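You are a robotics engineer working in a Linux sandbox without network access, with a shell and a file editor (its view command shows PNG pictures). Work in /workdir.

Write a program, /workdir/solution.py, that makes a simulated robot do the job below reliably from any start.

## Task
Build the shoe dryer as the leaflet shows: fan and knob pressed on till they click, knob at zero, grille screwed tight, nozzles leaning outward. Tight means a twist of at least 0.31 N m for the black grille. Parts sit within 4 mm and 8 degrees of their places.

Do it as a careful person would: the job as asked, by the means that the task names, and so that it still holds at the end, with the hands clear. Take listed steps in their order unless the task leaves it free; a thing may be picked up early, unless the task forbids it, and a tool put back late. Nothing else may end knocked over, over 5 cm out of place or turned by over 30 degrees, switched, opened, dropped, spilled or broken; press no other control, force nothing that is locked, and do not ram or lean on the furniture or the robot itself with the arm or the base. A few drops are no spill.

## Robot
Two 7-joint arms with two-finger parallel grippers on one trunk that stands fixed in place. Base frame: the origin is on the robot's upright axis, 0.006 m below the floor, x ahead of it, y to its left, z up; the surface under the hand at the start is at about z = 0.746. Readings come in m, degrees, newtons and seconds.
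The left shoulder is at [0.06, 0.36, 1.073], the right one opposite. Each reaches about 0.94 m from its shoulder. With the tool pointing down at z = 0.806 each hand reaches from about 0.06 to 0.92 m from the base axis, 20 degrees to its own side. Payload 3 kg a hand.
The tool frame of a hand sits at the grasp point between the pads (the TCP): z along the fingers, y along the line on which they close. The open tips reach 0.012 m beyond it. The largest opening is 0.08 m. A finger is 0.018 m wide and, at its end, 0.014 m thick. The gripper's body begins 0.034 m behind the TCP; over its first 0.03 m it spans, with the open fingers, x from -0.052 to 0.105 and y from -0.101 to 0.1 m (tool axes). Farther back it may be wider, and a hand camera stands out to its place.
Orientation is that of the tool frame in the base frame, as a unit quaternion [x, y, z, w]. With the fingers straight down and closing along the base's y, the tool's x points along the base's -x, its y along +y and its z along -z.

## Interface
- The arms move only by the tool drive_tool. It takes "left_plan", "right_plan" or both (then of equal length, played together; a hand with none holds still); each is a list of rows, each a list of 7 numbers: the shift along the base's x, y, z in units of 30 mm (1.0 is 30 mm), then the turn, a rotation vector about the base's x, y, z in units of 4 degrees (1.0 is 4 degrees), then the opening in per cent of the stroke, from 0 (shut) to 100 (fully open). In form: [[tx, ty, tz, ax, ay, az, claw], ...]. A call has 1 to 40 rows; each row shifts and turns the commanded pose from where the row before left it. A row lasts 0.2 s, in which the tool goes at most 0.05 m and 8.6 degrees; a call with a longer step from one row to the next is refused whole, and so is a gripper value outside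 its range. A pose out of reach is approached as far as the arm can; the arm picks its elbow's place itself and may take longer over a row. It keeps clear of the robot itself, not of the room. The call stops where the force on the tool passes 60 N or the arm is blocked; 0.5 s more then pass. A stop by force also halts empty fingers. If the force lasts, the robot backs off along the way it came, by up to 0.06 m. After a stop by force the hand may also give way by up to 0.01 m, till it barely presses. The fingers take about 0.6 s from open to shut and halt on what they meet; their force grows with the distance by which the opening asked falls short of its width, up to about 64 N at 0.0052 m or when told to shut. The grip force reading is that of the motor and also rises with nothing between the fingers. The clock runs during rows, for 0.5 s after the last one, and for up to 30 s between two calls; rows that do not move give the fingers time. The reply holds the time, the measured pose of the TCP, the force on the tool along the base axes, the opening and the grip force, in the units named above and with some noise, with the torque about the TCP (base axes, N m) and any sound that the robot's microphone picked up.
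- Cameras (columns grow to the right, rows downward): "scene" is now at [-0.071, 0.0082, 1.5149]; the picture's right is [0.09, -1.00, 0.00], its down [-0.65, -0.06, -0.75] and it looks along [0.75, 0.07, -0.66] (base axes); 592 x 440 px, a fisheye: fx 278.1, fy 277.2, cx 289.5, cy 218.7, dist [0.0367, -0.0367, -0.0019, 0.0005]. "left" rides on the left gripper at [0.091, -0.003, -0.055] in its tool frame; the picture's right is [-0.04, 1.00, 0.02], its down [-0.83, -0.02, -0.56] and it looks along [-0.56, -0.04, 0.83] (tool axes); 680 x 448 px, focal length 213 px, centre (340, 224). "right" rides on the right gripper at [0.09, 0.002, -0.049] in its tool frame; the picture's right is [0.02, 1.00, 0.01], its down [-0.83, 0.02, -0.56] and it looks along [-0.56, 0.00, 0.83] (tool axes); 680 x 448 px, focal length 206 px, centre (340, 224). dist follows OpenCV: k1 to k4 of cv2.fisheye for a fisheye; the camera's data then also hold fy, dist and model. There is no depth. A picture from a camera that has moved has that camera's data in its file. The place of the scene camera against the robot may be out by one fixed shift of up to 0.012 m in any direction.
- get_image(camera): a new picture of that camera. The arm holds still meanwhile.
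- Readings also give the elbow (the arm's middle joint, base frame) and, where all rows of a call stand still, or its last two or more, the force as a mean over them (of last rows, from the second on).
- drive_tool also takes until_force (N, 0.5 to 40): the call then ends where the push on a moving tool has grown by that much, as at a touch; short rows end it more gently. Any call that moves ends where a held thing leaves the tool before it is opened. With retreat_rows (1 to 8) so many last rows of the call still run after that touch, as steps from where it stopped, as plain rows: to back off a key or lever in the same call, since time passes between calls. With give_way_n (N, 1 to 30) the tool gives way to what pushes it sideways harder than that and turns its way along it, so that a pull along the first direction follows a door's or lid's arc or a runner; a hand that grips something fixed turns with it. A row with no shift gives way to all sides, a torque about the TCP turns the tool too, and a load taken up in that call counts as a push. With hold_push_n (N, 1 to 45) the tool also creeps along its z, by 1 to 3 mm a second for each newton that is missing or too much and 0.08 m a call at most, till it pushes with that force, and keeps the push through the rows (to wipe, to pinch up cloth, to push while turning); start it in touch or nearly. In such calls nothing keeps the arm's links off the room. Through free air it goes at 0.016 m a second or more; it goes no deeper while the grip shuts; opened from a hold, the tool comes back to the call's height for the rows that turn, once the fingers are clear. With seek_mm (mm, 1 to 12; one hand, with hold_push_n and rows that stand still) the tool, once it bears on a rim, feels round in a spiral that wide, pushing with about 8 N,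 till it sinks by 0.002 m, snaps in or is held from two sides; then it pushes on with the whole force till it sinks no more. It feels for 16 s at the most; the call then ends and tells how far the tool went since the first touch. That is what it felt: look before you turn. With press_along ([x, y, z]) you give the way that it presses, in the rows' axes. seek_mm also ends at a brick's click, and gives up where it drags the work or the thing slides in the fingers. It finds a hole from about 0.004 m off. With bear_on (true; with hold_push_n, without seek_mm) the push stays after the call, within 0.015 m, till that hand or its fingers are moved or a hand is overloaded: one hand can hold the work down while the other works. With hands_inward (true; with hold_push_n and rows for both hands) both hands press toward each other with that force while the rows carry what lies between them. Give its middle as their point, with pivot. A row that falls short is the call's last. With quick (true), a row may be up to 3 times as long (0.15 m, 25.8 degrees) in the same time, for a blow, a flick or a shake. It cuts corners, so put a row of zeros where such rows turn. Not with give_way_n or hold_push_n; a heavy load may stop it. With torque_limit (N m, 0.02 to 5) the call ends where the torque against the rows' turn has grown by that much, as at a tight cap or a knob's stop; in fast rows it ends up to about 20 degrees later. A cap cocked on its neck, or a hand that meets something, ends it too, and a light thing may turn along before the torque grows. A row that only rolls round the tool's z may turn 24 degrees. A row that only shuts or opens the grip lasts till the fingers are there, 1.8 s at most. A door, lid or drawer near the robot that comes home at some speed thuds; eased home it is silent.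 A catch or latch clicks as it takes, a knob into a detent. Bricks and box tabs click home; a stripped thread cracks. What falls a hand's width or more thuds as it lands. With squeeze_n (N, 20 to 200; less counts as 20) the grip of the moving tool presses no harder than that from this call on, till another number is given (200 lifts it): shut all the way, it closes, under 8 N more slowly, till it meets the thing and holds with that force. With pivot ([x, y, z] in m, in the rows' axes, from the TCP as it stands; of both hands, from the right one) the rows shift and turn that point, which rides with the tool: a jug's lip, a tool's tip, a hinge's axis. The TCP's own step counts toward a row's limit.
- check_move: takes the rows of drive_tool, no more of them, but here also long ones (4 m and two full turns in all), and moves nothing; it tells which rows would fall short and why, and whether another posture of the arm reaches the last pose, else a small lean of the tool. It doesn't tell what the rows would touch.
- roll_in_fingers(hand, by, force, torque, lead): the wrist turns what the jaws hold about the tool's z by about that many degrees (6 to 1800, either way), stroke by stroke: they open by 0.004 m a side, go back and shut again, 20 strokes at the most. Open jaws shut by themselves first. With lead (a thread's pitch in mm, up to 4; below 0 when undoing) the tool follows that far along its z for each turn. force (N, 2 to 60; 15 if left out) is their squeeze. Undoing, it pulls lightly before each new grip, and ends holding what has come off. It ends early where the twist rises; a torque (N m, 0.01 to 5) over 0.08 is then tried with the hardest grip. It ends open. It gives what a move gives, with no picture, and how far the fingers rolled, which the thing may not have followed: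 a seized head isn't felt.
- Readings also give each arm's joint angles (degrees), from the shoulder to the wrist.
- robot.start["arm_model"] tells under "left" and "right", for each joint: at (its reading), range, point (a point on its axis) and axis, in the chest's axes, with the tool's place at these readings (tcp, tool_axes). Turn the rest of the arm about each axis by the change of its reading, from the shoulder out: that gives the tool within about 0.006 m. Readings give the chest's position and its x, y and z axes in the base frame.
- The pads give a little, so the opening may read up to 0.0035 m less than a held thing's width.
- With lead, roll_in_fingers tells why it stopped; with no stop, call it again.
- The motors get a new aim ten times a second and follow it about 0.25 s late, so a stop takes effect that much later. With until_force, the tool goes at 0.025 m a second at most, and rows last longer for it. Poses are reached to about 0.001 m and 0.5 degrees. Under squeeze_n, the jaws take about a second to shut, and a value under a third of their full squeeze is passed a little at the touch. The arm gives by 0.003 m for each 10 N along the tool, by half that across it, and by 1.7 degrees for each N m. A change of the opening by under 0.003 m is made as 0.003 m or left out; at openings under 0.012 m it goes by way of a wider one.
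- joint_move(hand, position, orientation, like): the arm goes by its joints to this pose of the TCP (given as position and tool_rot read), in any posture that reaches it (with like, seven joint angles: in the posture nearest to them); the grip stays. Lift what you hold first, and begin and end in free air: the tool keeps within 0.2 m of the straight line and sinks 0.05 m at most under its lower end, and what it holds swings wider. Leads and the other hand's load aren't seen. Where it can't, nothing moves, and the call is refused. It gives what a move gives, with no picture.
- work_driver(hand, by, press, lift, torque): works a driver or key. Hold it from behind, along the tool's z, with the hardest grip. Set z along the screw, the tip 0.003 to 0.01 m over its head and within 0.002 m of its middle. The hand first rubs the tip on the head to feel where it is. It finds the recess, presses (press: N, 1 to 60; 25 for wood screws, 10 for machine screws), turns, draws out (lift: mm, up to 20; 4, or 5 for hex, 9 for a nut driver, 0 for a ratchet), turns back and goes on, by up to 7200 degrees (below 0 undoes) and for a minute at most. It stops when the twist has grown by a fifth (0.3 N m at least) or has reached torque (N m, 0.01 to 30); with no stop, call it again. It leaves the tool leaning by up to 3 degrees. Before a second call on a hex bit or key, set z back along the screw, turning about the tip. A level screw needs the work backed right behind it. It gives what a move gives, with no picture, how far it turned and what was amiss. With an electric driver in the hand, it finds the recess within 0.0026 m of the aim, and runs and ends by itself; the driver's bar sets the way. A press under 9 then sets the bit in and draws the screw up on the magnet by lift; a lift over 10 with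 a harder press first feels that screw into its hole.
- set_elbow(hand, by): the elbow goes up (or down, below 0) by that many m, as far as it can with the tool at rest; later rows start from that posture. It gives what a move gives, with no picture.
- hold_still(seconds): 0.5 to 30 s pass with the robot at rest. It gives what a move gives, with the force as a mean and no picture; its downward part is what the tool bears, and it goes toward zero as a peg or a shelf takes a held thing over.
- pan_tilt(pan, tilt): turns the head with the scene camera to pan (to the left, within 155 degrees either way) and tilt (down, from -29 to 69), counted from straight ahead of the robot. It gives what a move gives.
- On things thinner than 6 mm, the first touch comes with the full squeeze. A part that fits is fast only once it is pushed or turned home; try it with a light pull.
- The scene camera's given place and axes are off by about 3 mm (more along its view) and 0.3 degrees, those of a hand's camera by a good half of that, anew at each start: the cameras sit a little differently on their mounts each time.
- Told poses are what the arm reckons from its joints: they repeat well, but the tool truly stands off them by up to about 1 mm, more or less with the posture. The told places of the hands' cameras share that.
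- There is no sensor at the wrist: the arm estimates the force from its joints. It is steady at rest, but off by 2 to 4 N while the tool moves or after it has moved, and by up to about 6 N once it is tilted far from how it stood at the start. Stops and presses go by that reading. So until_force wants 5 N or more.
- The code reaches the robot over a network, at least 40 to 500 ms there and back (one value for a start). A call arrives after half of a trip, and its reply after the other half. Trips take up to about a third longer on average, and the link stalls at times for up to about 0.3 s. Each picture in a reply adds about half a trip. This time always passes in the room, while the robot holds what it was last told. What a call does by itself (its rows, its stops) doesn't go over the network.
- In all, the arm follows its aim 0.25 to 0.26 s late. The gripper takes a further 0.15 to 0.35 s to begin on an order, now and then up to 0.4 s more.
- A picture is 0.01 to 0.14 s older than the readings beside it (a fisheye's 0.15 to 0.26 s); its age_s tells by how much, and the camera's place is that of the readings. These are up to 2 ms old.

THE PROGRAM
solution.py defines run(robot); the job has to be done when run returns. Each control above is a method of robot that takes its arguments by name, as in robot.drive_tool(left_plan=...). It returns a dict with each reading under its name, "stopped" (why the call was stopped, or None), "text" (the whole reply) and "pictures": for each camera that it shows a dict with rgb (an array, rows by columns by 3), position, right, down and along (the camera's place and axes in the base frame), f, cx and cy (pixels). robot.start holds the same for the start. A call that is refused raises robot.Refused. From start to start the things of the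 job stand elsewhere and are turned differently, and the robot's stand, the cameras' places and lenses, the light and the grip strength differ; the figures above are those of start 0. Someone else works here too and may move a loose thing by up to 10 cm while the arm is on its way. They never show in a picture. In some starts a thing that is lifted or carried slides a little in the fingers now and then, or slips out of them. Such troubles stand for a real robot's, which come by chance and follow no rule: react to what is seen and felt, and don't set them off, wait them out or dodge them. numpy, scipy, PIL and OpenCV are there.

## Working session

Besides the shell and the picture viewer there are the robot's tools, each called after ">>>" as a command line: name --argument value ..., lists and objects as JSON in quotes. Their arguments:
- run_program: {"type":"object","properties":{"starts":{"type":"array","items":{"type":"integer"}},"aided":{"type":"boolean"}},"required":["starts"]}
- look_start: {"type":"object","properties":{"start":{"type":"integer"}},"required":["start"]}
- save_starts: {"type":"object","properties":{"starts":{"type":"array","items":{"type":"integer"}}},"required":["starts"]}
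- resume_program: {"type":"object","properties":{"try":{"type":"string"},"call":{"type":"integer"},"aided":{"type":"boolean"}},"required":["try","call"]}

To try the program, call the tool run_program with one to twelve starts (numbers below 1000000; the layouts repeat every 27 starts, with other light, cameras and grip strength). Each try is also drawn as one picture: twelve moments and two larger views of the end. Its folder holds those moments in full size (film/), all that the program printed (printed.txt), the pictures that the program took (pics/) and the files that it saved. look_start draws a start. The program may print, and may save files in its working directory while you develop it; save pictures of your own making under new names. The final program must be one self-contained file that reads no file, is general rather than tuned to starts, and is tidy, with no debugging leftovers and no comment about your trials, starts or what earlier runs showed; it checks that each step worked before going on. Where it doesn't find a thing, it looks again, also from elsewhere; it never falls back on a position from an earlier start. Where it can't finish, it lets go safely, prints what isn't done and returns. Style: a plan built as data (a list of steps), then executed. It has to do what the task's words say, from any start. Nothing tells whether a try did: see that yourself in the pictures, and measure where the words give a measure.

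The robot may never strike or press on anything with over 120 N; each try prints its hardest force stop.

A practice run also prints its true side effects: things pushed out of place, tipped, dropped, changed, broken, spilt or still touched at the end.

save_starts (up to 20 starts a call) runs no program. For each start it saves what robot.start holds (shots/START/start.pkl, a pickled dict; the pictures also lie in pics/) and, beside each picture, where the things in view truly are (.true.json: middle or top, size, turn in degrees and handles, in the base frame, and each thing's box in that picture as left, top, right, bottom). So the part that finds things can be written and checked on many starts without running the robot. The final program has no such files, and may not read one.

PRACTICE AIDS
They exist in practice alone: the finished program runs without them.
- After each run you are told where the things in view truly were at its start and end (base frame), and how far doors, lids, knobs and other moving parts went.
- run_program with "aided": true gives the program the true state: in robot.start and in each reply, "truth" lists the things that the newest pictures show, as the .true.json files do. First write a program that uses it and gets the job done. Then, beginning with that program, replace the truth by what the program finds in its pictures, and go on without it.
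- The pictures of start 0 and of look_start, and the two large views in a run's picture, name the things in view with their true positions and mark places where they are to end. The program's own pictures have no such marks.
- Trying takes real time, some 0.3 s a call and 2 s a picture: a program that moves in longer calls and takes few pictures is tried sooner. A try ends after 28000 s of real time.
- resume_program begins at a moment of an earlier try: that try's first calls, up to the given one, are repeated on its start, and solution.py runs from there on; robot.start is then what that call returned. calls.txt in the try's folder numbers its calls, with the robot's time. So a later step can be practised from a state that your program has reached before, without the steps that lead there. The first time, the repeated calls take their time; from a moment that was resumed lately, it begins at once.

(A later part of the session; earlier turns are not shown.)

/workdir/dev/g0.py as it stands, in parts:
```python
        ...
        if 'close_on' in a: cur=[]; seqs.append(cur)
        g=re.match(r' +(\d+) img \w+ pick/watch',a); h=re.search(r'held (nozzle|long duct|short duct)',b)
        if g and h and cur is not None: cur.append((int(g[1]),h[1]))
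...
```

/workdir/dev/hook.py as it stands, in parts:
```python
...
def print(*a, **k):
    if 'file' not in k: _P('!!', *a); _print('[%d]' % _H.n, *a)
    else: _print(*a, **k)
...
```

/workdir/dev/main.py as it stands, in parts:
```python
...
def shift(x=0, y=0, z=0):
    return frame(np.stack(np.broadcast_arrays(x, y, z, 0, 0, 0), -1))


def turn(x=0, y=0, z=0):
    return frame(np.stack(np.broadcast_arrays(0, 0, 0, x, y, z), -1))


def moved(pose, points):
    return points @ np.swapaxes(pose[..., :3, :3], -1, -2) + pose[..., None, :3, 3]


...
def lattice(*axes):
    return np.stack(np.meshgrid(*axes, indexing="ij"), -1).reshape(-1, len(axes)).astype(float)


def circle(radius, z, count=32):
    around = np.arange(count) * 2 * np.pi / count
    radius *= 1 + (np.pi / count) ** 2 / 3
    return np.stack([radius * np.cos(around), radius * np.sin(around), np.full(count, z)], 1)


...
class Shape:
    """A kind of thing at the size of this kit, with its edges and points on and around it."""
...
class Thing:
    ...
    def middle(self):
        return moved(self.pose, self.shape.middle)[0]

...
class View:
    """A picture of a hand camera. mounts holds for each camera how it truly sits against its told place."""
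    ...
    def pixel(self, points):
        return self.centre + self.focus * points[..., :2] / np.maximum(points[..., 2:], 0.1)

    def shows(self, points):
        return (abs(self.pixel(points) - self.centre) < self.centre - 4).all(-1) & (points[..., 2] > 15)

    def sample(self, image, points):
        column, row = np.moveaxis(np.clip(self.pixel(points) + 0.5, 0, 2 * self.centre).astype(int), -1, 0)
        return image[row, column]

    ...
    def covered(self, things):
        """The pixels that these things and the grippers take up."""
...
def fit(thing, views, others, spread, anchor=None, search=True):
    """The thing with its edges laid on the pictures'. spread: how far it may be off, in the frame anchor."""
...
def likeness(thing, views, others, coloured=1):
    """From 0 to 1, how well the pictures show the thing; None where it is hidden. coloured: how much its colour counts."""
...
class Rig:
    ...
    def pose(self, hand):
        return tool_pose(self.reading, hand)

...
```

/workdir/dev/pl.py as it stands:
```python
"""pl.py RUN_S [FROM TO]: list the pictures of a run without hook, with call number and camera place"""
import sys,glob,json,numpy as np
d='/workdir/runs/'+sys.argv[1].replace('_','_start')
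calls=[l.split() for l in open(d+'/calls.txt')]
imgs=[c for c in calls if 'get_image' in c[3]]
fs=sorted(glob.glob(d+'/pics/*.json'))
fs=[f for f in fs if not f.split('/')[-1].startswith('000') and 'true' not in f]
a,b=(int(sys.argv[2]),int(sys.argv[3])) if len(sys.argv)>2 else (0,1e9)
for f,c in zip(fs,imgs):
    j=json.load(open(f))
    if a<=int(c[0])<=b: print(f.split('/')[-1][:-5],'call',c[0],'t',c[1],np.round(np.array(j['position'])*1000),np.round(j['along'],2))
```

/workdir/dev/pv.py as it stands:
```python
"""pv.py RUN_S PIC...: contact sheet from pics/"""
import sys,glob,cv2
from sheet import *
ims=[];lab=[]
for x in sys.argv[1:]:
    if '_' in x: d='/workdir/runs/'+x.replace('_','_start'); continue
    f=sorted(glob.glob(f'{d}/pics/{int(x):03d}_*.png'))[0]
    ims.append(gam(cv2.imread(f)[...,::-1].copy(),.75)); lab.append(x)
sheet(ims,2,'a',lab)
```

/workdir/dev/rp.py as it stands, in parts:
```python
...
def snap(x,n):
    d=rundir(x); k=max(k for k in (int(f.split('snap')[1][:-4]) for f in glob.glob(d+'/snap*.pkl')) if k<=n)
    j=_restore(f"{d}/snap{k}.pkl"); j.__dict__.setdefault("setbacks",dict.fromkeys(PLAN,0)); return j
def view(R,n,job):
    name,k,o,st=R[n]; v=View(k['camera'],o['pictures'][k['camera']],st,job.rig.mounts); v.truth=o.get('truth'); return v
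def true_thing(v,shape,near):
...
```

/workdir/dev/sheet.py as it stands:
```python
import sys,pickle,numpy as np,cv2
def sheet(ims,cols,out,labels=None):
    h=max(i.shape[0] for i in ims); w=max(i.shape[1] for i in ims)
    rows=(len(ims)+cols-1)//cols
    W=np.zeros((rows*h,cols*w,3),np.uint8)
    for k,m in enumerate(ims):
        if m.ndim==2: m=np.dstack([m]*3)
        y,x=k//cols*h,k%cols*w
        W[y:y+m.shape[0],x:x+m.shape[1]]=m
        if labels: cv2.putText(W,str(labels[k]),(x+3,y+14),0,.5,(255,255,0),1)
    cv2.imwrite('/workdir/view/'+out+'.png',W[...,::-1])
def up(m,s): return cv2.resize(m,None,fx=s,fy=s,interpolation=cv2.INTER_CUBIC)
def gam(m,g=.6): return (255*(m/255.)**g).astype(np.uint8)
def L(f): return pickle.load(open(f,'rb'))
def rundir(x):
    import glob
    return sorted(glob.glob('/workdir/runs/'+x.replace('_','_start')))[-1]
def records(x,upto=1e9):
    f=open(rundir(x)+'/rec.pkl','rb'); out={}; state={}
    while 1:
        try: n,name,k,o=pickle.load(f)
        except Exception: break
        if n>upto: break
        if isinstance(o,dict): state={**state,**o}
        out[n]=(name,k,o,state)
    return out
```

View /workdir/view/a.png

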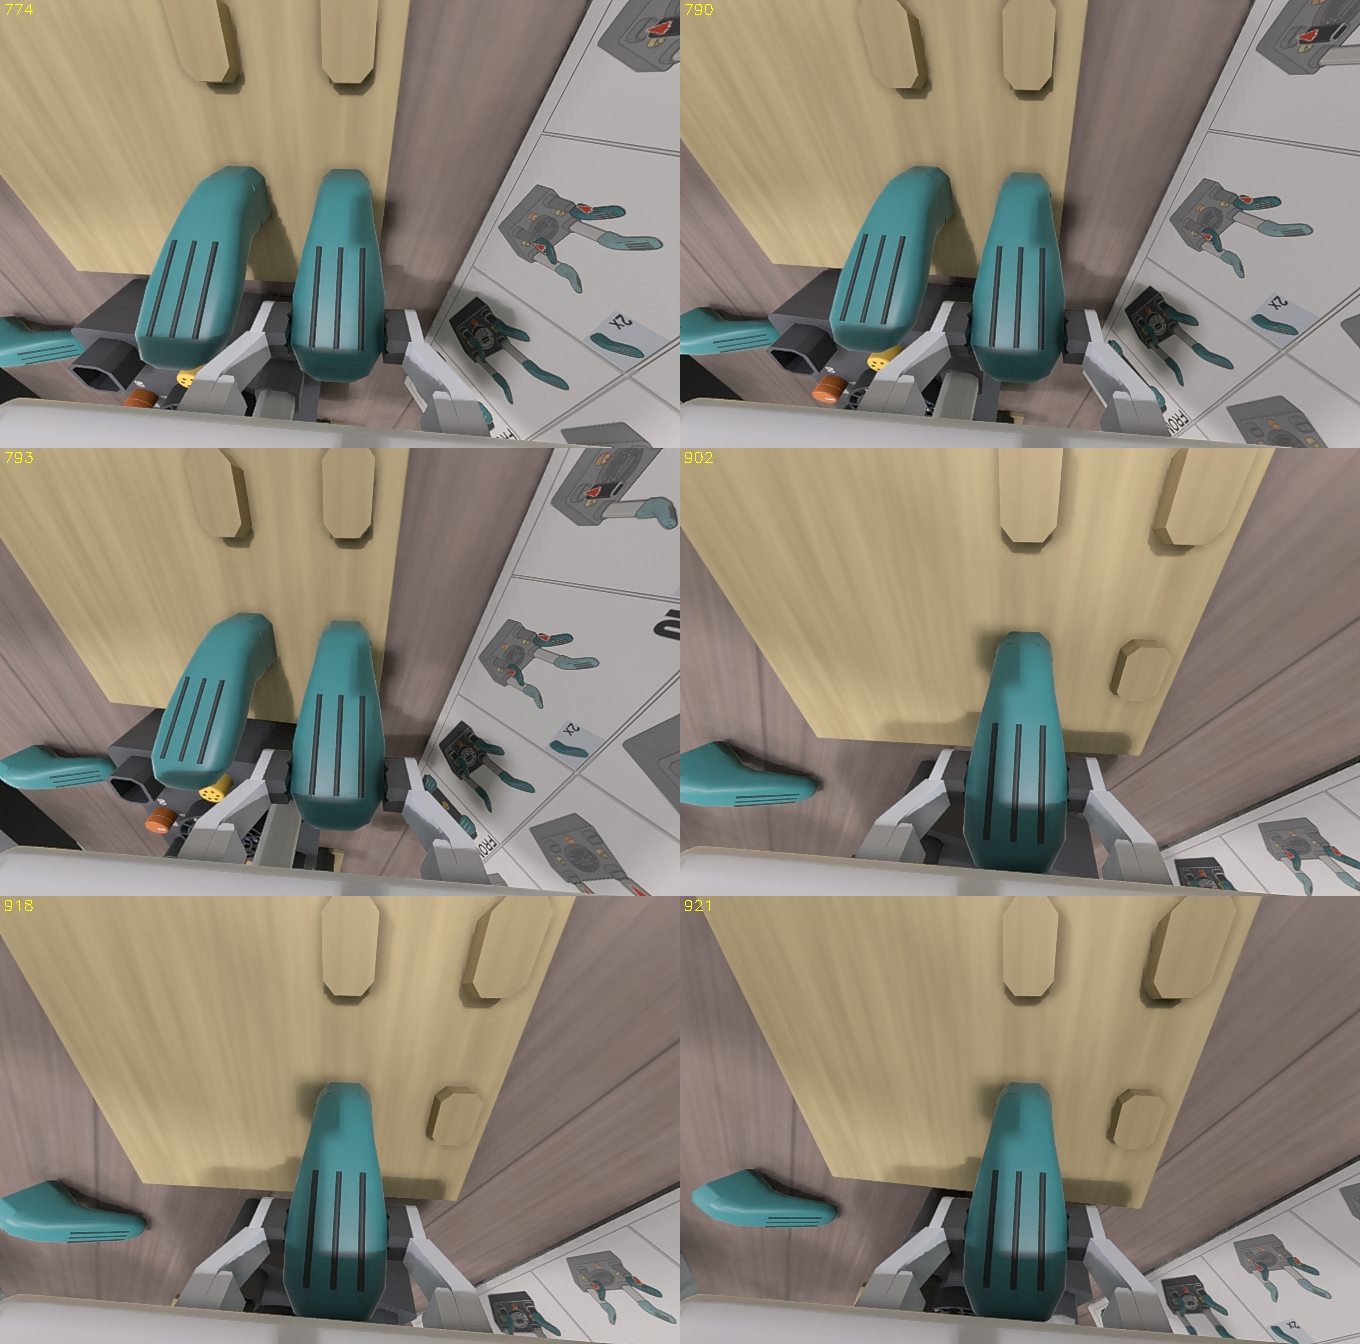

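```bash
cd /workdir/runs; grep -H LOAD 082_*/log.txt | grep nozzle | cut -c1-120
```

```text
082_start233/log.txt:      LOAD 4.9 stays 0.04 nozzle STUCK foot 9.9 []
082_start233/log.txt:      LOAD 4.3 stays 0.01 nozzle STUCK foot 9.9 []
082_start233/log.txt:      LOAD 2.6 stays 0.61 nozzle free foot 9.9 []
082_start233/log.txt:      LOAD 5.4 stays 0.04 nozzle STUCK foot 8.3 []
082_start233/log.txt:      LOAD 5.6 stays 0.04 nozzle STUCK foot 8.3 []
082_start233/log.txt:      LOAD 2.9 stays 0.60 nozzle free foot 8.3 []
082_start233/log.txt:      LOAD 5.3 stays 0.00 nozzle STUCK foot 8.5 []
082_start233/log.txt:      LOAD 1.9 stays 0.60 nozzle free foot 8.5 []
082_start233/log.txt:      LOAD 2.1 stays 0.03 nozzle STUCK foot 8.4 []
082_start233/log.txt:      LOAD 2.6 stays 0.02 nozzle STUCK foot 8.4 []
082_start233/log.txt:      LOAD -1.8 stays 0.57 nozzle free foot 8.4 []
082_start234/log.txt:      LOAD 1.6 stays 0.54 nozzle free foot 7.5 []
082_start234/log.txt:      LOAD 2.2 stays 0.54 nozzle free foot 7.3 []
082_start234/log.txt:      LOAD 4.0 stays 0.62 nozzle free foot 7.7 []
082_start234/log.txt:      LOAD 2.6 stays 0.48 nozzle free foot 7.2 []
082_start241/log.txt:      LOAD 3.9 stays 0.00 nozzle STUCK foot 8.5 []
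082_start241/log.txt:      LOAD 3.4 stays 0.09 nozzle STUCK foot 8.5 []
082_start241/log.txt:      LOAD -1.6 stays 0.58 nozzle free foot 8.5 []
082_start241/log.txt:      LOAD 2.7 stays 0.06 nozzle STUCK foot 8.5 []
082_start241/log.txt:      LOAD 3.5 stays 0.08 nozzle STUCK foot 8.5 []
082_start241/log.txt:      LOAD 0.6 stays 0.62 nozzle free foot 8.5 []
082_start241/log.txt:      LOAD 3.2 stays 0.00 nozzle STUCK foot 8.7 []
082_start241/log.txt:      LOAD 6.1 stays 0.02 nozzle STUCK foot 8.7 []
082_start241/log.txt:      LOAD -0.4 stays 0.85 nozzle free foot 8.7 []
082_start241/log.txt:      LOAD 5.7 stays 0.11 nozzle STUCK foot 9.5 []
082_start241/log.txt:      LOAD 4.5 stays 0.21 nozzle STUCK foot 9.5 []
082_start241/log.txt:      LOAD 3.0 stays 0.69 nozzle free foot 9.5 []
082_start243/log.txt:      LOAD 1.9 stays 0.61 nozzle free foot 7.5 []
082_start243/log.txt:      LOAD 1.1 stays 0.66 nozzle free foot 7.9 []
082_start243/log.txt:      LOAD 2.0 stays 0.71 nozzle free foot 7.8 []
082_start243/log.txt:      LOAD 1.4 stays 0.55 nozzle free foot 7.5 []
```

```bash
cd /workdir/runs; grep -H "LOAD.*stays" 0*/log.txt | grep -E "nozzle|duct" > /tmp/loads.txt; wc -l /tmp/loads.txt; python3 - <<'E'
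import re,numpy as np
rows=[]
for l in open('/tmp/loads.txt'):
    m=re.match(r'(\S+)/log.txt: +LOAD (\S+) stays (\S+) (.*) (free|STUCK) foot (\S+)',l)
    if m and float(m[6])>4: rows.append((m[1],float(m[2]),float(m[3]),m[4],m[5],float(m[6])))
for kind in ('nozzle','long duct','short duct'):
    r=[x for x in rows if x[3]==kind]
    print(kind,len(r))
    for res in ('free','STUCK'):
        print(' ',res,np.histogram([x[2] for x in r if x[4]==res],np.arange(0,1.01,.05))[0])
for x in rows:
    if x[4]=='free' and x[2]<0.3 or x[4]=='STUCK' and x[2]>0.2: print(x)
E
sed -n 1,110p /workdir/src/p2.py
```

```text
946 /tmp/loads.txt
nozzle 459
  free [ 0  1  1  1  8 17 16 19 34 42 50 44 39 33  9  4  1  0  0  0]
  STUCK [98 12 12  3  2  2  2  2  3  0  0  2  1  0  1  0  0  0  0  0]
long duct 140
  free [ 1  0  1  1  0  6  4  7  6 15 12 16 10 23 12 16  5  0  0  0]
  STUCK [0 0 0 0 0 0 0 2 1 0 1 1 0 0 0 0 0 0 0 0]
short duct 150
  free [ 0  0  2  0  4  8 12  9 22 13 14 22 10 17  3  3  0  0  0  0]
  STUCK [0 0 1 0 1 0 2 1 3 1 1 1 0 0 0 0 0 0 0 0]
('051_start113', 1.7, 0.21, 'short duct', 'free', 7.9)
('051_start117', 0.4, 0.24, 'nozzle', 'free', 7.3)
('051_start117', 1.7, 0.21, 'nozzle', 'free', 8.2)
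('051_start120', 2.3, 0.14, 'nozzle', 'free', 7.8)
('051_start120', 1.2, 0.21, 'nozzle', 'free', 7.9)
('051_start121', 1.6, 0.03, 'long duct', 'free', 7.4)
('051_start121', 1.7, 0.25, 'nozzle', 'free', 7.8)
('051_start121', -0.9, 0.24, 'nozzle', 'free', 8.1)
('051_start126', 1.1, 0.2, 'nozzle', 'free', 7.7)
('051_start126', 0.1, 0.29, 'nozzle', 'free', 7.4)
('051_start126', 1.3, 0.27, 'nozzle', 'free', 7.2)
('051_start126', 2.1, 0.28, 'nozzle', 'free', 7.2)
('051_start131', 3.9, 0.24, 'short duct', 'STUCK', 6.9)
('051_start131', 3.6, 0.33, 'short duct', 'STUCK', 6.9)
('051_start132', 4.2, 0.38, 'long duct', 'STUCK', 7.5)
('051_start132', 3.8, 0.34, 'nozzle', 'STUCK', 8.9)
('051_start132', 0.8, 0.28, 'nozzle', 'free', 8.4)
('051_start132', 1.7, 0.27, 'nozzle', 'free', 8.5)
('051_start133', 2.3, 0.22, 'nozzle', 'free', 8.5)
('051_start133', 3.3, 0.29, 'nozzle', 'STUCK', 8.7)
('051_start133', 3.8, 0.36, 'nozzle', 'STUCK', 8.7)
('051_start133', 3.2, 0.29, 'nozzle', 'STUCK', 8.4)
('051_start133', 1.9, 0.29, 'nozzle', 'free', 8.4)
('052_start117', 2.7, 0.29, 'nozzle', 'free', 7.7)
('058_start1120', 1.3, 0.26, 'nozzle', 'free', 8.2)
('058_start1120', 1.7, 0.29, 'nozzle', 'free', 8.4)
('058_start1131', 1.4, 0.27, 'short duct', 'free', 7.9)
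('061_start1006', 5.0, 0.43, 'nozzle', 'STUCK', 7.4)
('061_start1006', 4.7, 0.44, 'nozzle', 'STUCK', 7.4)
('061_start1006', 4.1, 0.43, 'nozzle', 'STUCK', 7.4)
('063_start136', 1.6, 0.29, 'long duct', 'free', 7.4)
('063_start136', 5.8, 0.61, 'nozzle', 'STUCK', 11.5)
('063_start137', 0.6, 0.24, 'short duct', 'free', 8.4)
('063_start143', 5.1, 0.53, 'long duct', 'STUCK', 7.6)
('063_start143', 5.3, 0.58, 'long duct', 'STUCK', 7.6)
('063_start143', 1.6, 0.1, 'short duct', 'free', 7.5)
('063_start146', 4.9, 0.52, 'short duct', 'STUCK', 7.0)
('063_start146', 5.5, 0.58, 'short duct', 'STUCK', 7.0)
('064_start152', 4.1, 0.33, 'nozzle', 'STUCK', 56.4)
('064_start155', 0.5, 0.26, 'long duct', 'free', 7.9)
('064_start155', 2.2, 0.16, 'long duct', 'free', 7.1)
('064_start155', 0.4, 0.05, 'nozzle', 'free', 4.4)
('066_start157', 0.2, 0.1, 'short duct', 'free', 7.1)
('066_start162', 4.6, 0.55, 'nozzle', 'STUCK', 7.5)
('066_start164', -0.1, 0.28, 'nozzle', 'free', 7.6)
('066_start166', 1.0, 0.29, 'nozzle', 'free', 8.1)
('066_start167', -0.1, 0.28, 'long duct', 'free', 8.2)
('066_start167', 1.5, 0.26, 'long duct', 'free', 8.2)
('066_start167', 2.1, 0.26, 'nozzle', 'free', 7.6)
('067_start170', -0.2, 0.16, 'nozzle', 'free', 6.8)
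('067_start173', 4.7, 0.23, 'nozzle', 'STUCK', 9.1)
('067_start176', 0.1, 0.28, 'short duct', 'free', 7.3)
('067_start177', 5.1, 0.42, 'short duct', 'STUCK', 8.4)
('067_start177', 4.3, 0.39, 'short duct', 'STUCK', 8.4)
('067_start177', 4.0, 0.4, 'short duct', 'STUCK', 8.4)
('067_start177', 5.7, 0.45, 'short duct', 'STUCK', 8.4)
('067_start177', 5.0, 0.41, 'short duct', 'STUCK', 8.4)
('067_start178', 4.0, 0.39, 'long duct', 'STUCK', 6.5)
('067_start178', 4.6, 0.41, 'long duct', 'STUCK', 6.5)
('080_start1034', 3.7, 0.39, 'nozzle', 'STUCK', 7.1)
('080_start1034', 1.7, 0.27, 'short duct', 'free', 7.3)
('080_start199', -0.1, 0.23, 'short duct', 'free', 7.8)
('080_start217', 0.6, 0.15, 'long duct', 'free', 8.0)
('080_start217', 2.3, 0.22, 'nozzle', 'free', 8.8)
('080_start217', 3.5, 0.31, 'short duct', 'STUCK', 7.4)
('080_start217', -0.7, 0.23, 'nozzle', 'free', 12.8)
('080_start712', 4.7, 0.59, 'nozzle', 'STUCK', 6.8)
('080_start712', 1.8, 0.29, 'short duct', 'free', 7.1)
('080_start712', 8.8, 0.72, 'nozzle', 'STUCK', 7.4)
('080_start743', 2.6, 0.28, 'nozzle', 'free', 8.6)
('080_start746', 0.8, 0.21, 'short duct', 'free', 8.0)
('082_start241', 4.5, 0.21, 'nozzle', 'STUCK', 9.5)


# -------------------------------------------------------------------------------------------------------- vision

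HANDS = ("left", "right")


def tool_pose(reading, hand):
    turned = Rotation.from_quat(reading[hand + "_tool_rot"]).as_rotvec(degrees=True)
    return frame([*np.multiply(reading[hand + "_position"], 1000), *turned])


def gripper_faces(opening):
    """The fingers and the gripper's body in the tool frame, a little oversize: what they hide from a camera."""
    finger = loft([oblong(-13, 13, 8, 29, -38), oblong(-12, 12, 12, 28, -20), oblong(-11, 11, 4, 18, -8),
                   oblong(-11, 11, 1.5, 18, -7), oblong(-11, 11, 1.5, 16, 14)]) + (0, opening / 2, 0)
    return np.concatenate([finger, finger * (-1, -1, 1), block(-21, 21, -102, 102, -70, -33)])


def ramp(value, start, end):
    return np.clip((value - start) / (end - start), 0, 1)


def closed(image, size):
    return cv2.morphologyEx(image, cv2.MORPH_CLOSE, np.ones((size, size)))


class View:
    """A picture of a hand camera. mounts holds for each camera how it truly sits against its told place."""

    def __init__(self, hand, picture, reading, mounts):
        self.hand, self.mounts, self.rgb = hand, mounts, np.asarray(picture["rgb"])
        axes = Rotation.from_matrix(np.transpose([picture[key] for key in ("right", "down", "along")]))
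        self.told = frame([*np.multiply(picture["position"], 1000), *axes.as_rotvec(degrees=True)])
        self.focus, self.centre = picture["f"], np.array([picture["cx"], picture["cy"]]) - 0.5
        self.light = cv2.GaussianBlur((self.rgb.astype(np.float32) / 255) ** 2.2, (0, 0), 0.6)
        self.tool, self.opening = tool_pose(reading, hand), reading[hand + "_gripper_width"] * 1000
        self.grippers = np.concatenate([moved(tool_pose(reading, h), gripper_faces(reading[h + "_gripper_width"] * 1000))
                                        for h in HANDS])

    @property
    def inward(self):
        """From the base frame to the camera's."""
        return inv(self.told @ self.mounts[self.hand])

    def pixel(self, points):
        return self.centre + self.focus * points[..., :2] / np.maximum(points[..., 2:], 0.1)

    def shows(self, points):
        return (abs(self.pixel(points) - self.centre) < self.centre - 4).all(-1) & (points[..., 2] > 15)

    def sample(self, image, points):
        column, row = np.moveaxis(np.clip(self.pixel(points) + 0.5, 0, 2 * self.centre).astype(int), -1, 0)
        return image[row, column]

    def visible(self, points, things):
        """Which of these points in the camera's frame neither the things nor the grippers hide."""
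        seen = self.shows(points)
        if seen.any():
            faces = moved(self.inward, np.concatenate([self.grippers] + [moved(t.pose, t.shape.faces) for t in things]))
            spots, corners = self.pixel(points[seen]), self.pixel(faces)
            faces = faces[((corners.max(1) >= spots.min(0)) & (corners.min(1) <= spots.max(0))).all(1)]
            cones = inv(faces[np.linalg.det(faces) < -1e-3]).astype(np.float32)
            rays = (points[seen] * (1 - 1.2 / norm(points[seen], axis=1, keepdims=True))).astype(np.float32)
            a, b, c = (rays @ cones[:, :, k].T for k in range(3))
            seen[seen] = ~((a > 0) & (b > 0) & (c > 0) & (a + b + c > 1)).any(1)
        return seen

    def covered(self, things):
        """The pixels that these things and the grippers take up."""
        mask = np.zeros(self.rgb.shape[:2], np.uint8)
        inward = self.inward
        for points in [*moved(inward, self.grippers), *(moved(inward @ t.pose, t.shape.corners) for t in things)]:
            if (points[:, 2] > 5).sum() > 2:
                cv2.fillConvexPoly(mask, cv2.convexHull(self.pixel(points[points[:, 2] > 5]).round().astype(np.int32)), 1)
        return cv2.dilate(mask, np.ones((3, 3))) > 0

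    @cached_property
    def grain(self):
        shade = np.log(self.light.mean(2) + 0.002)
        return np.clip(cv2.GaussianBlur(shade, (0, 0), 1) - cv2.GaussianBlur(shade, (0, 0), 2.5), -0.012, 0.012)

    @cached_property
    def colours(self):
        """How well each pixel has each colour, with the fingers as white and the wood as the measure of brightness."""
        image = np.log(cv2.GaussianBlur(self.rgb.astype(np.float32), (0, 0), 0.8) + 6)
        fingers = lattice(9, np.outer((-1, 1), self.opening / 2 + np.arange(17, 23)).ravel(), range(-28, -16))
        white = np.median(self.sample(image, moved(self.inward @ self.tool, fingers)), 0)
        red, green, blue = np.moveaxis(image - white, -1, 0)
        warm = red - blue
        wood = warm >= np.clip(0.12, *np.percentile(warm, (45, 85)))
        tint = max(0.12, np.median(warm[wood]))
        dark, pale = red - np.median(red[wood]), blue - np.median(blue[wood])
        plain = ramp(warm, 0.8 * tint + 0.02, 0.45 * tint + 0.02) * ramp(green - red, 0.25, 0.12)
        sunk = red - closed(red, 45)
        black = ramp(dark + 1.5 * sunk - 0.6 * plain, -0.7, -1.4) * ramp(green - red, 0.3, 0.15)
        printed = ramp(cv2.morphologyEx(green, cv2.MORPH_GRADIENT, np.ones((13, 13))), 0.2, 0.4)
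        reddish = red - green - 0.1 * (green - blue)
        return {"teal": ramp(green - red, 0.15, 0.35) * ramp(blue - green - 0.5 * (green - red), 0.05, -0.05),
                "blue": ramp(blue - green, 0.08, 0.18) * ramp(blue - red, 0.2, 0.35),
                "orange": ramp(reddish, 0.28, 0.45),
                "yellow": ramp(warm - tint, 0.25, 0.55) * ramp(reddish, 0.45, 0.3),
                "white": plain * ramp(pale, -0.3, 0.05),
                "paper": closed(plain * printed * ramp(pale, -0.1, 0.25), 21),
                "grey": plain * ramp(dark, -0.1, -0.35),
                "black": closed(black, 5)}


class Outline:
    """Points along the visible edges of a thing, and the edges that the picture has across each of them."""
```

```bash
cd /workdir/dev; sed -n 1,8p ../runs/082_start241/log.txt | cut -c1-150; grep -n -B9 "LOAD" ../runs/082_start241/log.txt | tail -24 | cut -c1-170; cat > mk_lifts.py <<'E'
from rp import *
import re
os.makedirs('/workdir/dev/lifts',exist_ok=True)
ds=sorted(glob.glob('/workdir/runs/0*/log.txt'))[int(sys.argv[1])::2]
for f in ds:
    x=f.split('/')[-2].replace('_start','_'); L_=open(f).read().split('\n')
    ev=[];imgs=[]
    for l in L_:
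        m=re.match(r' +(\d+) img',l)
        if m: imgs.append(int(m[1]))
        m=re.match(r' +LOAD (\S+) stays (\S+) (.*) (free|STUCK) foot (\S+)',l)
        if m and m[3] in('nozzle','long duct','short duct') and 4<float(m[5])<25: ev.append((imgs[-2],imgs[-1],float(m[1]),float(m[2]),m[3],m[4],float(m[5])))
    if not ev: continue
    try: R=records(x)
    except Exception as e: print(x,e); continue
    for a,b,load,stays,kind,res,foot in ev:
        try:
            job=snap(x,a); v=view(R,a,job)
            c=[t for t in job.scene.loose if t.shape.name==kind]
            p=min(c,key=lambda t:norm(t.middle[:2]-v.tool[:2,3]))
            if norm(p.middle[:2]-v.tool[:2,3])>30 or abs(p.pose[2,2])<0.9: continue
            d=dict(name=f'{x}_{b}',load=load,stays=stays,kind=kind,res=res,scale=p.shape.scale,pose=shift(z=job.scene.table+foot-p.foot)@p.pose,table=job.scene.table,mounts=job.rig.mounts,
               others=[(t.shape.name,t.pose) for t in job.scene.loose if t is not p],
               views=[(R[n][1]['camera'],R[n][2]['pictures'][R[n][1]['camera']],{k:v for k,v in R[n][3].items() if k not in('pictures','truth')}) for n in (a,b)])
            pickle.dump(d,open(f'/workdir/dev/lifts/{x}_{b}.pkl','wb'))
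        except Exception as e: print(x,b,repr(e)[:80])
E
(python3 mk_lifts.py 0 > /tmp/m0.txt 2>&1 & python3 mk_lifts.py 1 > /tmp/m1.txt 2>&1; wait); tail -3 /tmp/m0.txt; wc -l /tmp/m?.txt; ls lifts | wc -l
```

```text
== STEP fan 0 call 0 t 0 cpu 0
  1 t1 L survey/overview/drive  2 [ 0.   0.  78.9] -> [ 531.8  425.3 1100.5] F [ 3.4 -1.5  1.1] Tz -0.05 w80.0 E1
  2 t2 R survey/overview/drive  1 [ 0.2  0.2 32. ] -> [ 642.4  -14.  1099.9] F [-0.2 -0.2  1.2] Tz 0.14 w80.0 E7
  3 t4 L fly/travel/drive  3 [ -13.7 -106.9   18.3] -> [ 517.8  317.5 1117.4] F [0.1 1.5 0.9] Tz -0.07 w80.0 E19
  4 t5 L fly/travel/drive  3 [-38.  -97.9  11.9] -> [ 480.3  220.  1129.9] F [2.1 0.1 0.6] Tz 0.01 w80.0 E46
  5 t6 R fly/travel/drive  3 [-36.5 -68.8  35.3] -> [ 606.6  -82.8 1134.7] F [-1.4  0.3 -1. ] Tz 0.09 w80.0 E2
  6 t8 R fly/travel/drive  3 [-57.8 -73.1  10.1] -> [ 547.9 -155.7 1145.1] F [-1.3  1.   0.9] Tz 0.02 w80.0 E2
  7 t10 R fly/travel/drive  3 [-68.3 -64.3 -12.4] -> [ 480.1 -219.5 1132.8] F [-0.8  0.3  0.2] Tz -0.01 w80.0 E1
1152-      held nozzle 0.46 0.36 [ 0.1  0.1 -0.   0.   0.  -0.2] 
1153:      LOAD 5.7 stays 0.11 nozzle STUCK foot 9.5 []
--
1161-  861 t1751 L pick/work_off/drive  40 [ 5.1  1.8 -0.2] -> [756.8 558.7 825.8] F [-0.9  0.4 -3.3] Tz -0.24 w43.3 E35
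1162-  862 t1754 L pick/work_off/drive  11 [-5.2 -1.7  0.2] -> [752.1 555.9 826.3] F [ 0.6 -0.3 -2.8] Tz -0.27 w43.3 E36
1163-  863 t1763 L pick/work_off/drive  40 [ 5.6  1.5 -0.1] -> [758.  559.2 826.6] F [ 0.2 -0.2 -1.4] Tz -0.19 w43.3 E35
1164-  864 t1766 L pick/work_off/drive  12 [-5.6 -1.8  0.2] -> [752.  556.7 826.5] F [ 1.9  1.2 -1.4] Tz -0.09 w43.3 E36
1165-  865 img left lifts_alone/watch/look
1166-      held nozzle 0.45 0.35 [ 0.   0.  -0.1  0.   0.  -0. ] 
1167-  866 t1768 L lifts_alone/reach/drive  3 [-0.   0.4 17. ] -> [752.1 556.5 843.7] F [ 0.8  0.9 -3. ] Tz -0.13 w43.3 E36
1168-  868 img left lifts_alone/watch/look
1169-      held nozzle 0.48 0.34 [-0.1 -0.2 -0.1 -0.   0.   0.1] 
1170:      LOAD 4.5 stays 0.21 nozzle STUCK foot 9.5 []
--
1180-  877 t1818 L pick/work_off/drive  40 [ 5.5  1.5 -0.4] -> [758.1 558.4 825.7] F [-1.2  0.   1.1] Tz -0.09 w43.3 E33
1181-  878 t1821 L pick/work_off/drive  12 [-5.7 -1.8  0.2] -> [752.  555.8 825.8] F [ 0.4 -0.9 -0.4] Tz -0.16 w43.3 E35
1182-  879 t1830 L pick/work_off/drive  40 [5.5 1.6 0. ] -> [757.7 559.5 826.6] F [-1.2  0.9  0.2] Tz -0.21 w43.3 E33
1183-  880 t1833 L pick/work_off/drive  12 [-5.6 -1.8  0.2] -> [751.7 556.5 826.4] F [1.2 2.6 0.5] Tz -0.27 w43.3 E35
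1184-  881 img left lifts_alone/watch/look
1185-      held nozzle 0.47 0.31 [ 0.  -0.2 -0.  -0.   0.1  0.3] 
1186-  882 t1835 L lifts_alone/reach/drive  3 [-0.3 -0.9 16.7] -> [751.5 555.4 843.4] F [ 1.3 -0.3 -1.3] Tz -0.25 w43.3 E35
1187-  884 img left lifts_alone/watch/look
1188-      held nozzle 0.49 0.33 [-0.   0.  -0.1 -0.   0.1  0.1] 
1189:      LOAD 3.0 stays 0.69 nozzle free foot 9.5 []
064_155 521 ValueError('min() iterable argument is empty')
064_155 938 ValueError('min() iterable argument is empty')
080_712 689 ValueError('min() iterable argument is empty')
   5 /tmp/m0.txt
  22 /tmp/m1.txt
  27 total
706
```

```bash
cd /workdir/dev; python3 pl.py 081_233 380 760 | awk '{printf "%s %s %s %s%s%s%s|", $1,$3,$5,$6,$7,$8,$9; if(NR%3==0)print ""}'; cat > lf.py <<'E'
from rp import *
SH={}
def shp(k,s):
    if (k,round(s,2)) not in SH: SH[k,round(s,2)]=Shape(k,round(s,2))
    return SH[k,round(s,2)]
def ev(f):
    d=L(f); d['part']=Thing(shp(d['kind'],d['scale']),d['pose']); d['oth']=[Thing(shp(k,d['scale']),p) for k,p in d['others']]
    d['v']=[View(h,p,st,d['mounts']) for h,p,st in d['views']]; return d
def cc(a,b): return np.corrcoef(a,b)[0,1] if len(a)>200 else np.nan
def feats(d):
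    part,(before,after)=d['part'],d['v']
    off=lattice(range(-60,61),range(-60,61),0)
    ground=part.pose[:3,3]*(1,1,0)+off+(0,0,part.foot)
    old,new=(moved(v.inward,ground) for v in (before,after))
    bare=cv2.erode(np.uint8(~before.covered([part,*d['oth']])),np.ones((13,13)))>0
    t=(before.shows(old)&before.shows(new)&before.sample(bare,old)&before.sample(bare,new)&(norm(before.pixel(old)-before.pixel(new),axis=1)>2))
    A=before.sample(before.grain,old[t]); B=after.sample(after.grain,new[t]); out={'n':t.sum(),'s0':cc(A,B)}
    best=[]
    for h in range(6,19,2):
        for g in np.concatenate([np.zeros((1,3)),circle(1/250,0,8),circle(1/130,0,12)]):
            z=h*(1+off[t]@g); best.append(cc(A,after.sample(after.grain,moved(after.inward,ground[t]+np.outer(z,(0,0,1))))))
    out['s1']=max(best)
    u=before.pixel(old[t])[:,0]; c=before.pixel(moved(before.inward,ground.mean(0)))[0,0]
    out['l'],out['r']=cc(A[u<c],B[u<c]),cc(A[u>c],B[u>c])
    return out
if __name__=='__main__':
    res={}
    for f in sorted(glob.glob('lifts/*.pkl'))[int(sys.argv[1])::2]:
        d=ev(f); res[d['name']]=dict(feats(d),load=d['load'],stays=d['stays'],kind=d['kind'],res=d['res'])
    pickle.dump(res,open(f'/tmp/lf{sys.argv[1]}.pkl','wb'))
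E
time (python3 lf.py 0 & python3 lf.py 1; wait)
cat > lfp.py <<'E'
import pickle,numpy as np,cv2,sys
r={**pickle.load(open('/tmp/lf0.pkl','rb')),**pickle.load(open('/tmp/lf1.pkl','rb'))}
W=np.full((620,1240,3),255,np.uint8)
for k,(fx,fy) in enumerate([(lambda d:d['s0'],lambda d:d['s1']),(lambda d:d['s0']-d['s1']+.3,lambda d:d['load']/10+.2)]):
    for t in np.arange(0,1,.1):
        cv2.line(W,(int(k*620+60+t*550),0),(int(k*620+60+t*550),620),(220,220,220)); cv2.line(W,(k*620,int(560-t*550)),(k*620+620,int(560-t*550)),(220,220,220))
    for n,d in r.items():
        if np.isnan(d['s0']): print('nan',n,d); continue
        cv2.circle(W,(int(k*620+60+fx(d)*550),int(560-fy(d)*550)),2,{'free':(0,150,0),'STUCK':(0,0,255)}.get(d['res'],(255,0,0)),-1)
cv2.imwrite('/workdir/view/a.png',W)
E
python3 lfp.py
```

```text
423_right 382 537.1 [358.-3.851.][|427_right 386 541.2 [644.-124.924.]|429_right 388 542.6 [644.-124.895.]|
433_right 392 548.0 [645.-127.894.]|439_right 397 559.2 [746.-178.929.]|442_right 400 562.0 [746.-179.877.]|
446_right 404 566.2 [748.-179.877.]|449_right 407 569.1 [748.-179.894.]|453_right 411 573.7 [675.121.968.][|
455_right 413 574.9 [675.120.951.][|459_right 417 580.2 [675.120.977.][|465_right 422 588.1 [639.-363.962.]|
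468_right 425 591.0 [640.-366.911.]|471_right 428 594.5 [640.-366.911.]|474_right 431 597.4 [640.-366.928.]|
478_right 435 601.5 [666.-41.1002.]|481_right 438 603.6 [667.-41.985.][|485_right 442 608.7 [666.-41.1010.]|
497_left 453 626.1 [833.344.897.][-0.08|500_left 456 629.0 [833.343.849.][-0.08|503_left 459 632.4 [833.344.849.][-0.08|
506_left 462 635.4 [834.343.866.][-0.08|511_left 467 641.3 [758.12.1049.]|513_left 469 642.7 [752.14.1002.]|
516_left 472 645.2 [752.13.1003.]|518_left 474 647.6 [752.12.978.][-0.03|522_left 477 650.4 [753.13.1023.]|
527_left 482 659.0 [736.184.930.][|538_left 493 674.3 [781.410.992.][-0.12|541_left 496 677.9 [619.346.1038.]|
544_left 499 681.4 [650.170.1027.]|549_left 503 690.4 [840.280.928.][-0.08|552_left 506 693.6 [841.280.867.][-0.09|
555_left 509 697.0 [841.280.867.][-0.09|558_left 512 700.1 [841.280.883.][-0.09|571_left 524 757.2 [841.279.880.][-0.1|
574_left 527 760.1 [841.279.897.][-0.1|575_left 528 760.3 [841.279.897.][-0.1|589_left 540 817.7 [841.279.880.][-0.09|
592_left 543 820.6 [840.279.897.][-0.09|593_left 544 820.8 [840.279.897.][-0.09|597_left 548 828.1 [763.42.1073.]|
599_left 550 829.3 [764.43.1056.]|602_left 553 831.5 [765.43.1056.]|605_left 556 834.6 [766.46.1035.]|
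609_left 560 838.5 [766.46.1096.]|621_right 571 856.5 [803.-291.865.]|625_right 575 860.4 [803.-290.812.]|
629_right 579 863.9 [807.-292.813.]|632_right 582 866.8 [807.-292.830.]|636_right 586 874.4 [613.24.904.][|
638_right 588 875.6 [613.22.887.][|642_right 592 880.5 [612.21.914.][|649_right 598 912.1 [737.-337.826.]|
652_right 601 914.8 [738.-338.784.]|655_right 604 918.0 [738.-338.784.]|658_right 607 921.0 [737.-338.800.]|
662_right 611 926.2 [417.-229.1043.]|667_left 616 932.9 [464.112.1144.]|669_left 618 934.4 [459.88.1139.]|
678_left 627 947.0 [454.144.1134.]|683_left 631 953.7 [527.-30.945.][|685_left 633 955.0 [526.-30.928.][|
689_left 637 960.4 [527.-31.955.][|692_left 640 965.9 [838.254.930.][|695_left 643 969.0 [836.246.880.][|
698_left 646 972.4 [836.246.880.][|701_left 649 975.3 [836.246.896.][|718_left 665 1045.4 [827.246.893.][|
721_left 668 1048.3 [827.246.910.][|722_left 669 1048.5 [827.246.910.][|726_left 673 1055.5 [614.8.1033.]|
728_left 675 1056.7 [614.9.1015.]|731_left 677 1059.2 [613.8.991.][|734_left 680 1061.7 [612.8.1039.]|
738_left 684 1080.2 [838.367.866.][|741_left 687 1084.2 [824.323.805.][|745_left 691 1087.7 [824.323.805.][|
748_left 694 1090.7 [824.324.822.][|761_left 706 1146.4 [824.323.818.][|764_left 709 1149.4 [824.324.835.][|
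765_left 710 1149.6 [824.324.835.][|778_left 722 1205.6 [824.323.818.][|781_left 725 1208.6 [824.322.834.][|
782_left 726 1208.8 [824.322.834.][|789_left 733 1217.0 [537.147.957.][|792_left 736 1219.0 [537.144.940.][|
795_left 739 1222.2 [540.145.917.][|798_left 742 1225.4 [544.186.979.][|801_left 745 1229.9 [667.171.1094.]|
803_left 747 1232.8 [544.44.1034.]|806_left 750 1236.2 [641.-98.1078.]|
real	0m35.697s
user	1m9.294s
sys	0m0.455s
```

View /workdir/view/a.png

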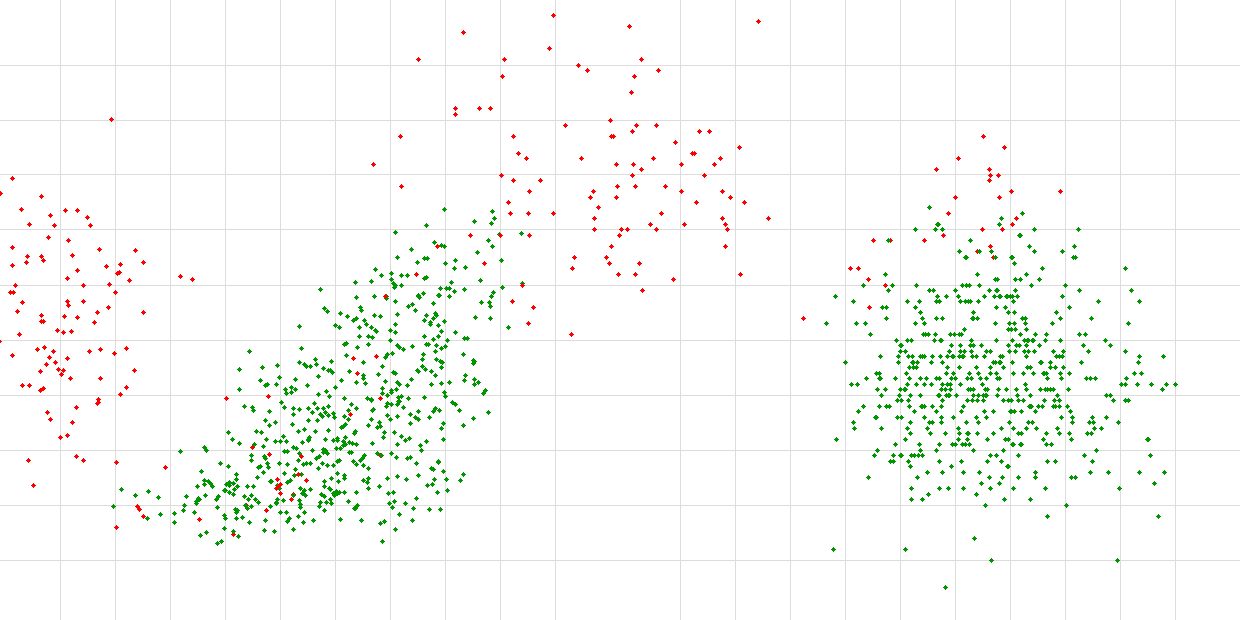

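```bash
cd /workdir/dev; cat > mk81.py <<'E'
from lf import *
import json
for s,pairs in ((241,[(640,644),(657,660),(674,677),(701,704),(717,720),(774,777),(790,793),(902,905),(918,921)]),(233,[(503,506),(555,558),(571,574),(589,592),(698,701),(718,721),(745,748),(761,764),(778,781)])):
    ref=L(sorted(glob.glob(f'lifts/082_{s}_*'))[-1]); h,p0,st0=ref['views'][0]; print(h,ref['kind'])
    v0=View(h,p0,st0,ref['mounts']); cam=inv(v0.tool)@v0.told
    for a,b in pairs:
        vs=[]
        for n in (a,b):
            f=f'/workdir/runs/081_start{s}/pics/{n}_left'; p=json.load(open(f+'.json')); p['rgb']=cv2.imread(f+'.png')[...,::-1].copy()
            T=View(h,p,st0,ref['mounts']).told@inv(cam); st=dict(st0,left_position=list(T[:3,3]/1000),left_tool_rot=list(Rotation.from_matrix(T[:3,:3]).as_quat()))
            vs.append((h,p,st))
        v=View(*vs[0],ref['mounts']); sh=shp('nozzle',ref['scale']); best=None
        yaw=np.degrees(np.arctan2(v.tool[1,1],v.tool[0,1]))+90
        for y in (yaw,yaw+180):
            for dx in (0,-10,-20,-30):
                t=Thing(sh,shift(*v.tool[:2,3],ref['table']+12)@turn(z=y)@shift(dx)); t=fit(t,[v],[],(5,5,8,1,3,3)); sc=likeness(t,[v],[]) or 0
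                if best is None or sc>best[0]: best=(sc,t)
        t=best[1]; d=dict(ref,name=f'081_{s}_{b}',load=0,stays=0,res='?',pose=shift(*t.pose[:2,3],ref['table']+8)@turn(z=np.degrees(np.arctan2(t.pose[1,0],t.pose[0,0]))),others=[],views=vs)
        pickle.dump(d,open(f'lifts/081_{s}_{b}.pkl','wb')); print(d['name'],round(best[0],2),{k:round(float(x),2) for k,x in feats(ev(f'lifts/081_{s}_{b}.pkl')).items()})
E
python3 mk81.py; python3 pv.py 081_233 503 506 511 778 781 792
```

```text
left nozzle
081_241_644 0.71 {'n': 8776.0, 's0': 0.03, 's1': 0.56, 'l': 0.02, 'r': 0.05}
081_241_660 0.64 {'n': 8768.0, 's0': 0.1, 's1': 0.61, 'l': -0.05, 'r': 0.27}
081_241_677 0.65 {'n': 8614.0, 's0': 0.56, 's1': 0.29, 'l': 0.63, 'r': 0.49}
081_241_704 0.56 {'n': 7429.0, 's0': 0.06, 's1': 0.61, 'l': -0.16, 'r': 0.24}
081_241_720 0.55 {'n': 7917.0, 's0': 0.07, 's1': 0.56, 'l': -0.01, 'r': 0.15}
081_241_777 0.78 {'n': 8735.0, 's0': 0.04, 's1': 0.56, 'l': -0.12, 'r': 0.19}
081_241_793 0.73 {'n': 8683.0, 's0': 0.16, 's1': 0.53, 'l': 0.0, 'r': 0.3}
081_241_905 0.76 {'n': 8664.0, 's0': -0.16, 's1': 0.82, 'l': -0.22, 'r': -0.08}
081_241_921 0.75 {'n': 8470.0, 's0': -0.05, 's1': 0.76, 'l': -0.06, 'r': -0.02}
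left nozzle
081_233_506 0.59 {'n': 8200.0, 's0': -0.02, 's1': 0.3, 'l': -0.11, 'r': 0.04}
081_233_558 0.68 {'n': 8920.0, 's0': -0.06, 's1': 0.54, 'l': -0.09, 'r': -0.03}
081_233_574 0.66 {'n': 8720.0, 's0': -0.01, 's1': 0.62, 'l': -0.22, 'r': 0.13}
081_233_592 0.6 {'n': 8905.0, 's0': 0.55, 's1': 0.28, 'l': 0.65, 'r': 0.48}
081_233_701 0.68 {'n': 8636.0, 's0': -0.07, 's1': 0.46, 'l': -0.09, 'r': -0.07}
081_233_721 0.67 {'n': 8594.0, 's0': 0.65, 's1': 0.35, 'l': 0.62, 'r': 0.67}
081_233_748 0.25 {'n': 9250.0, 's0': -0.02, 's1': 0.23, 'l': -0.1, 'r': 0.06}
081_233_764 0.21 {'n': 9462.0, 's0': -0.04, 's1': 0.29, 'l': -0.02, 'r': -0.05}
081_233_781 0.23 {'n': 9433.0, 's0': 0.33, 's1': 0.11, 'l': 0.26, 'r': 0.39}
```

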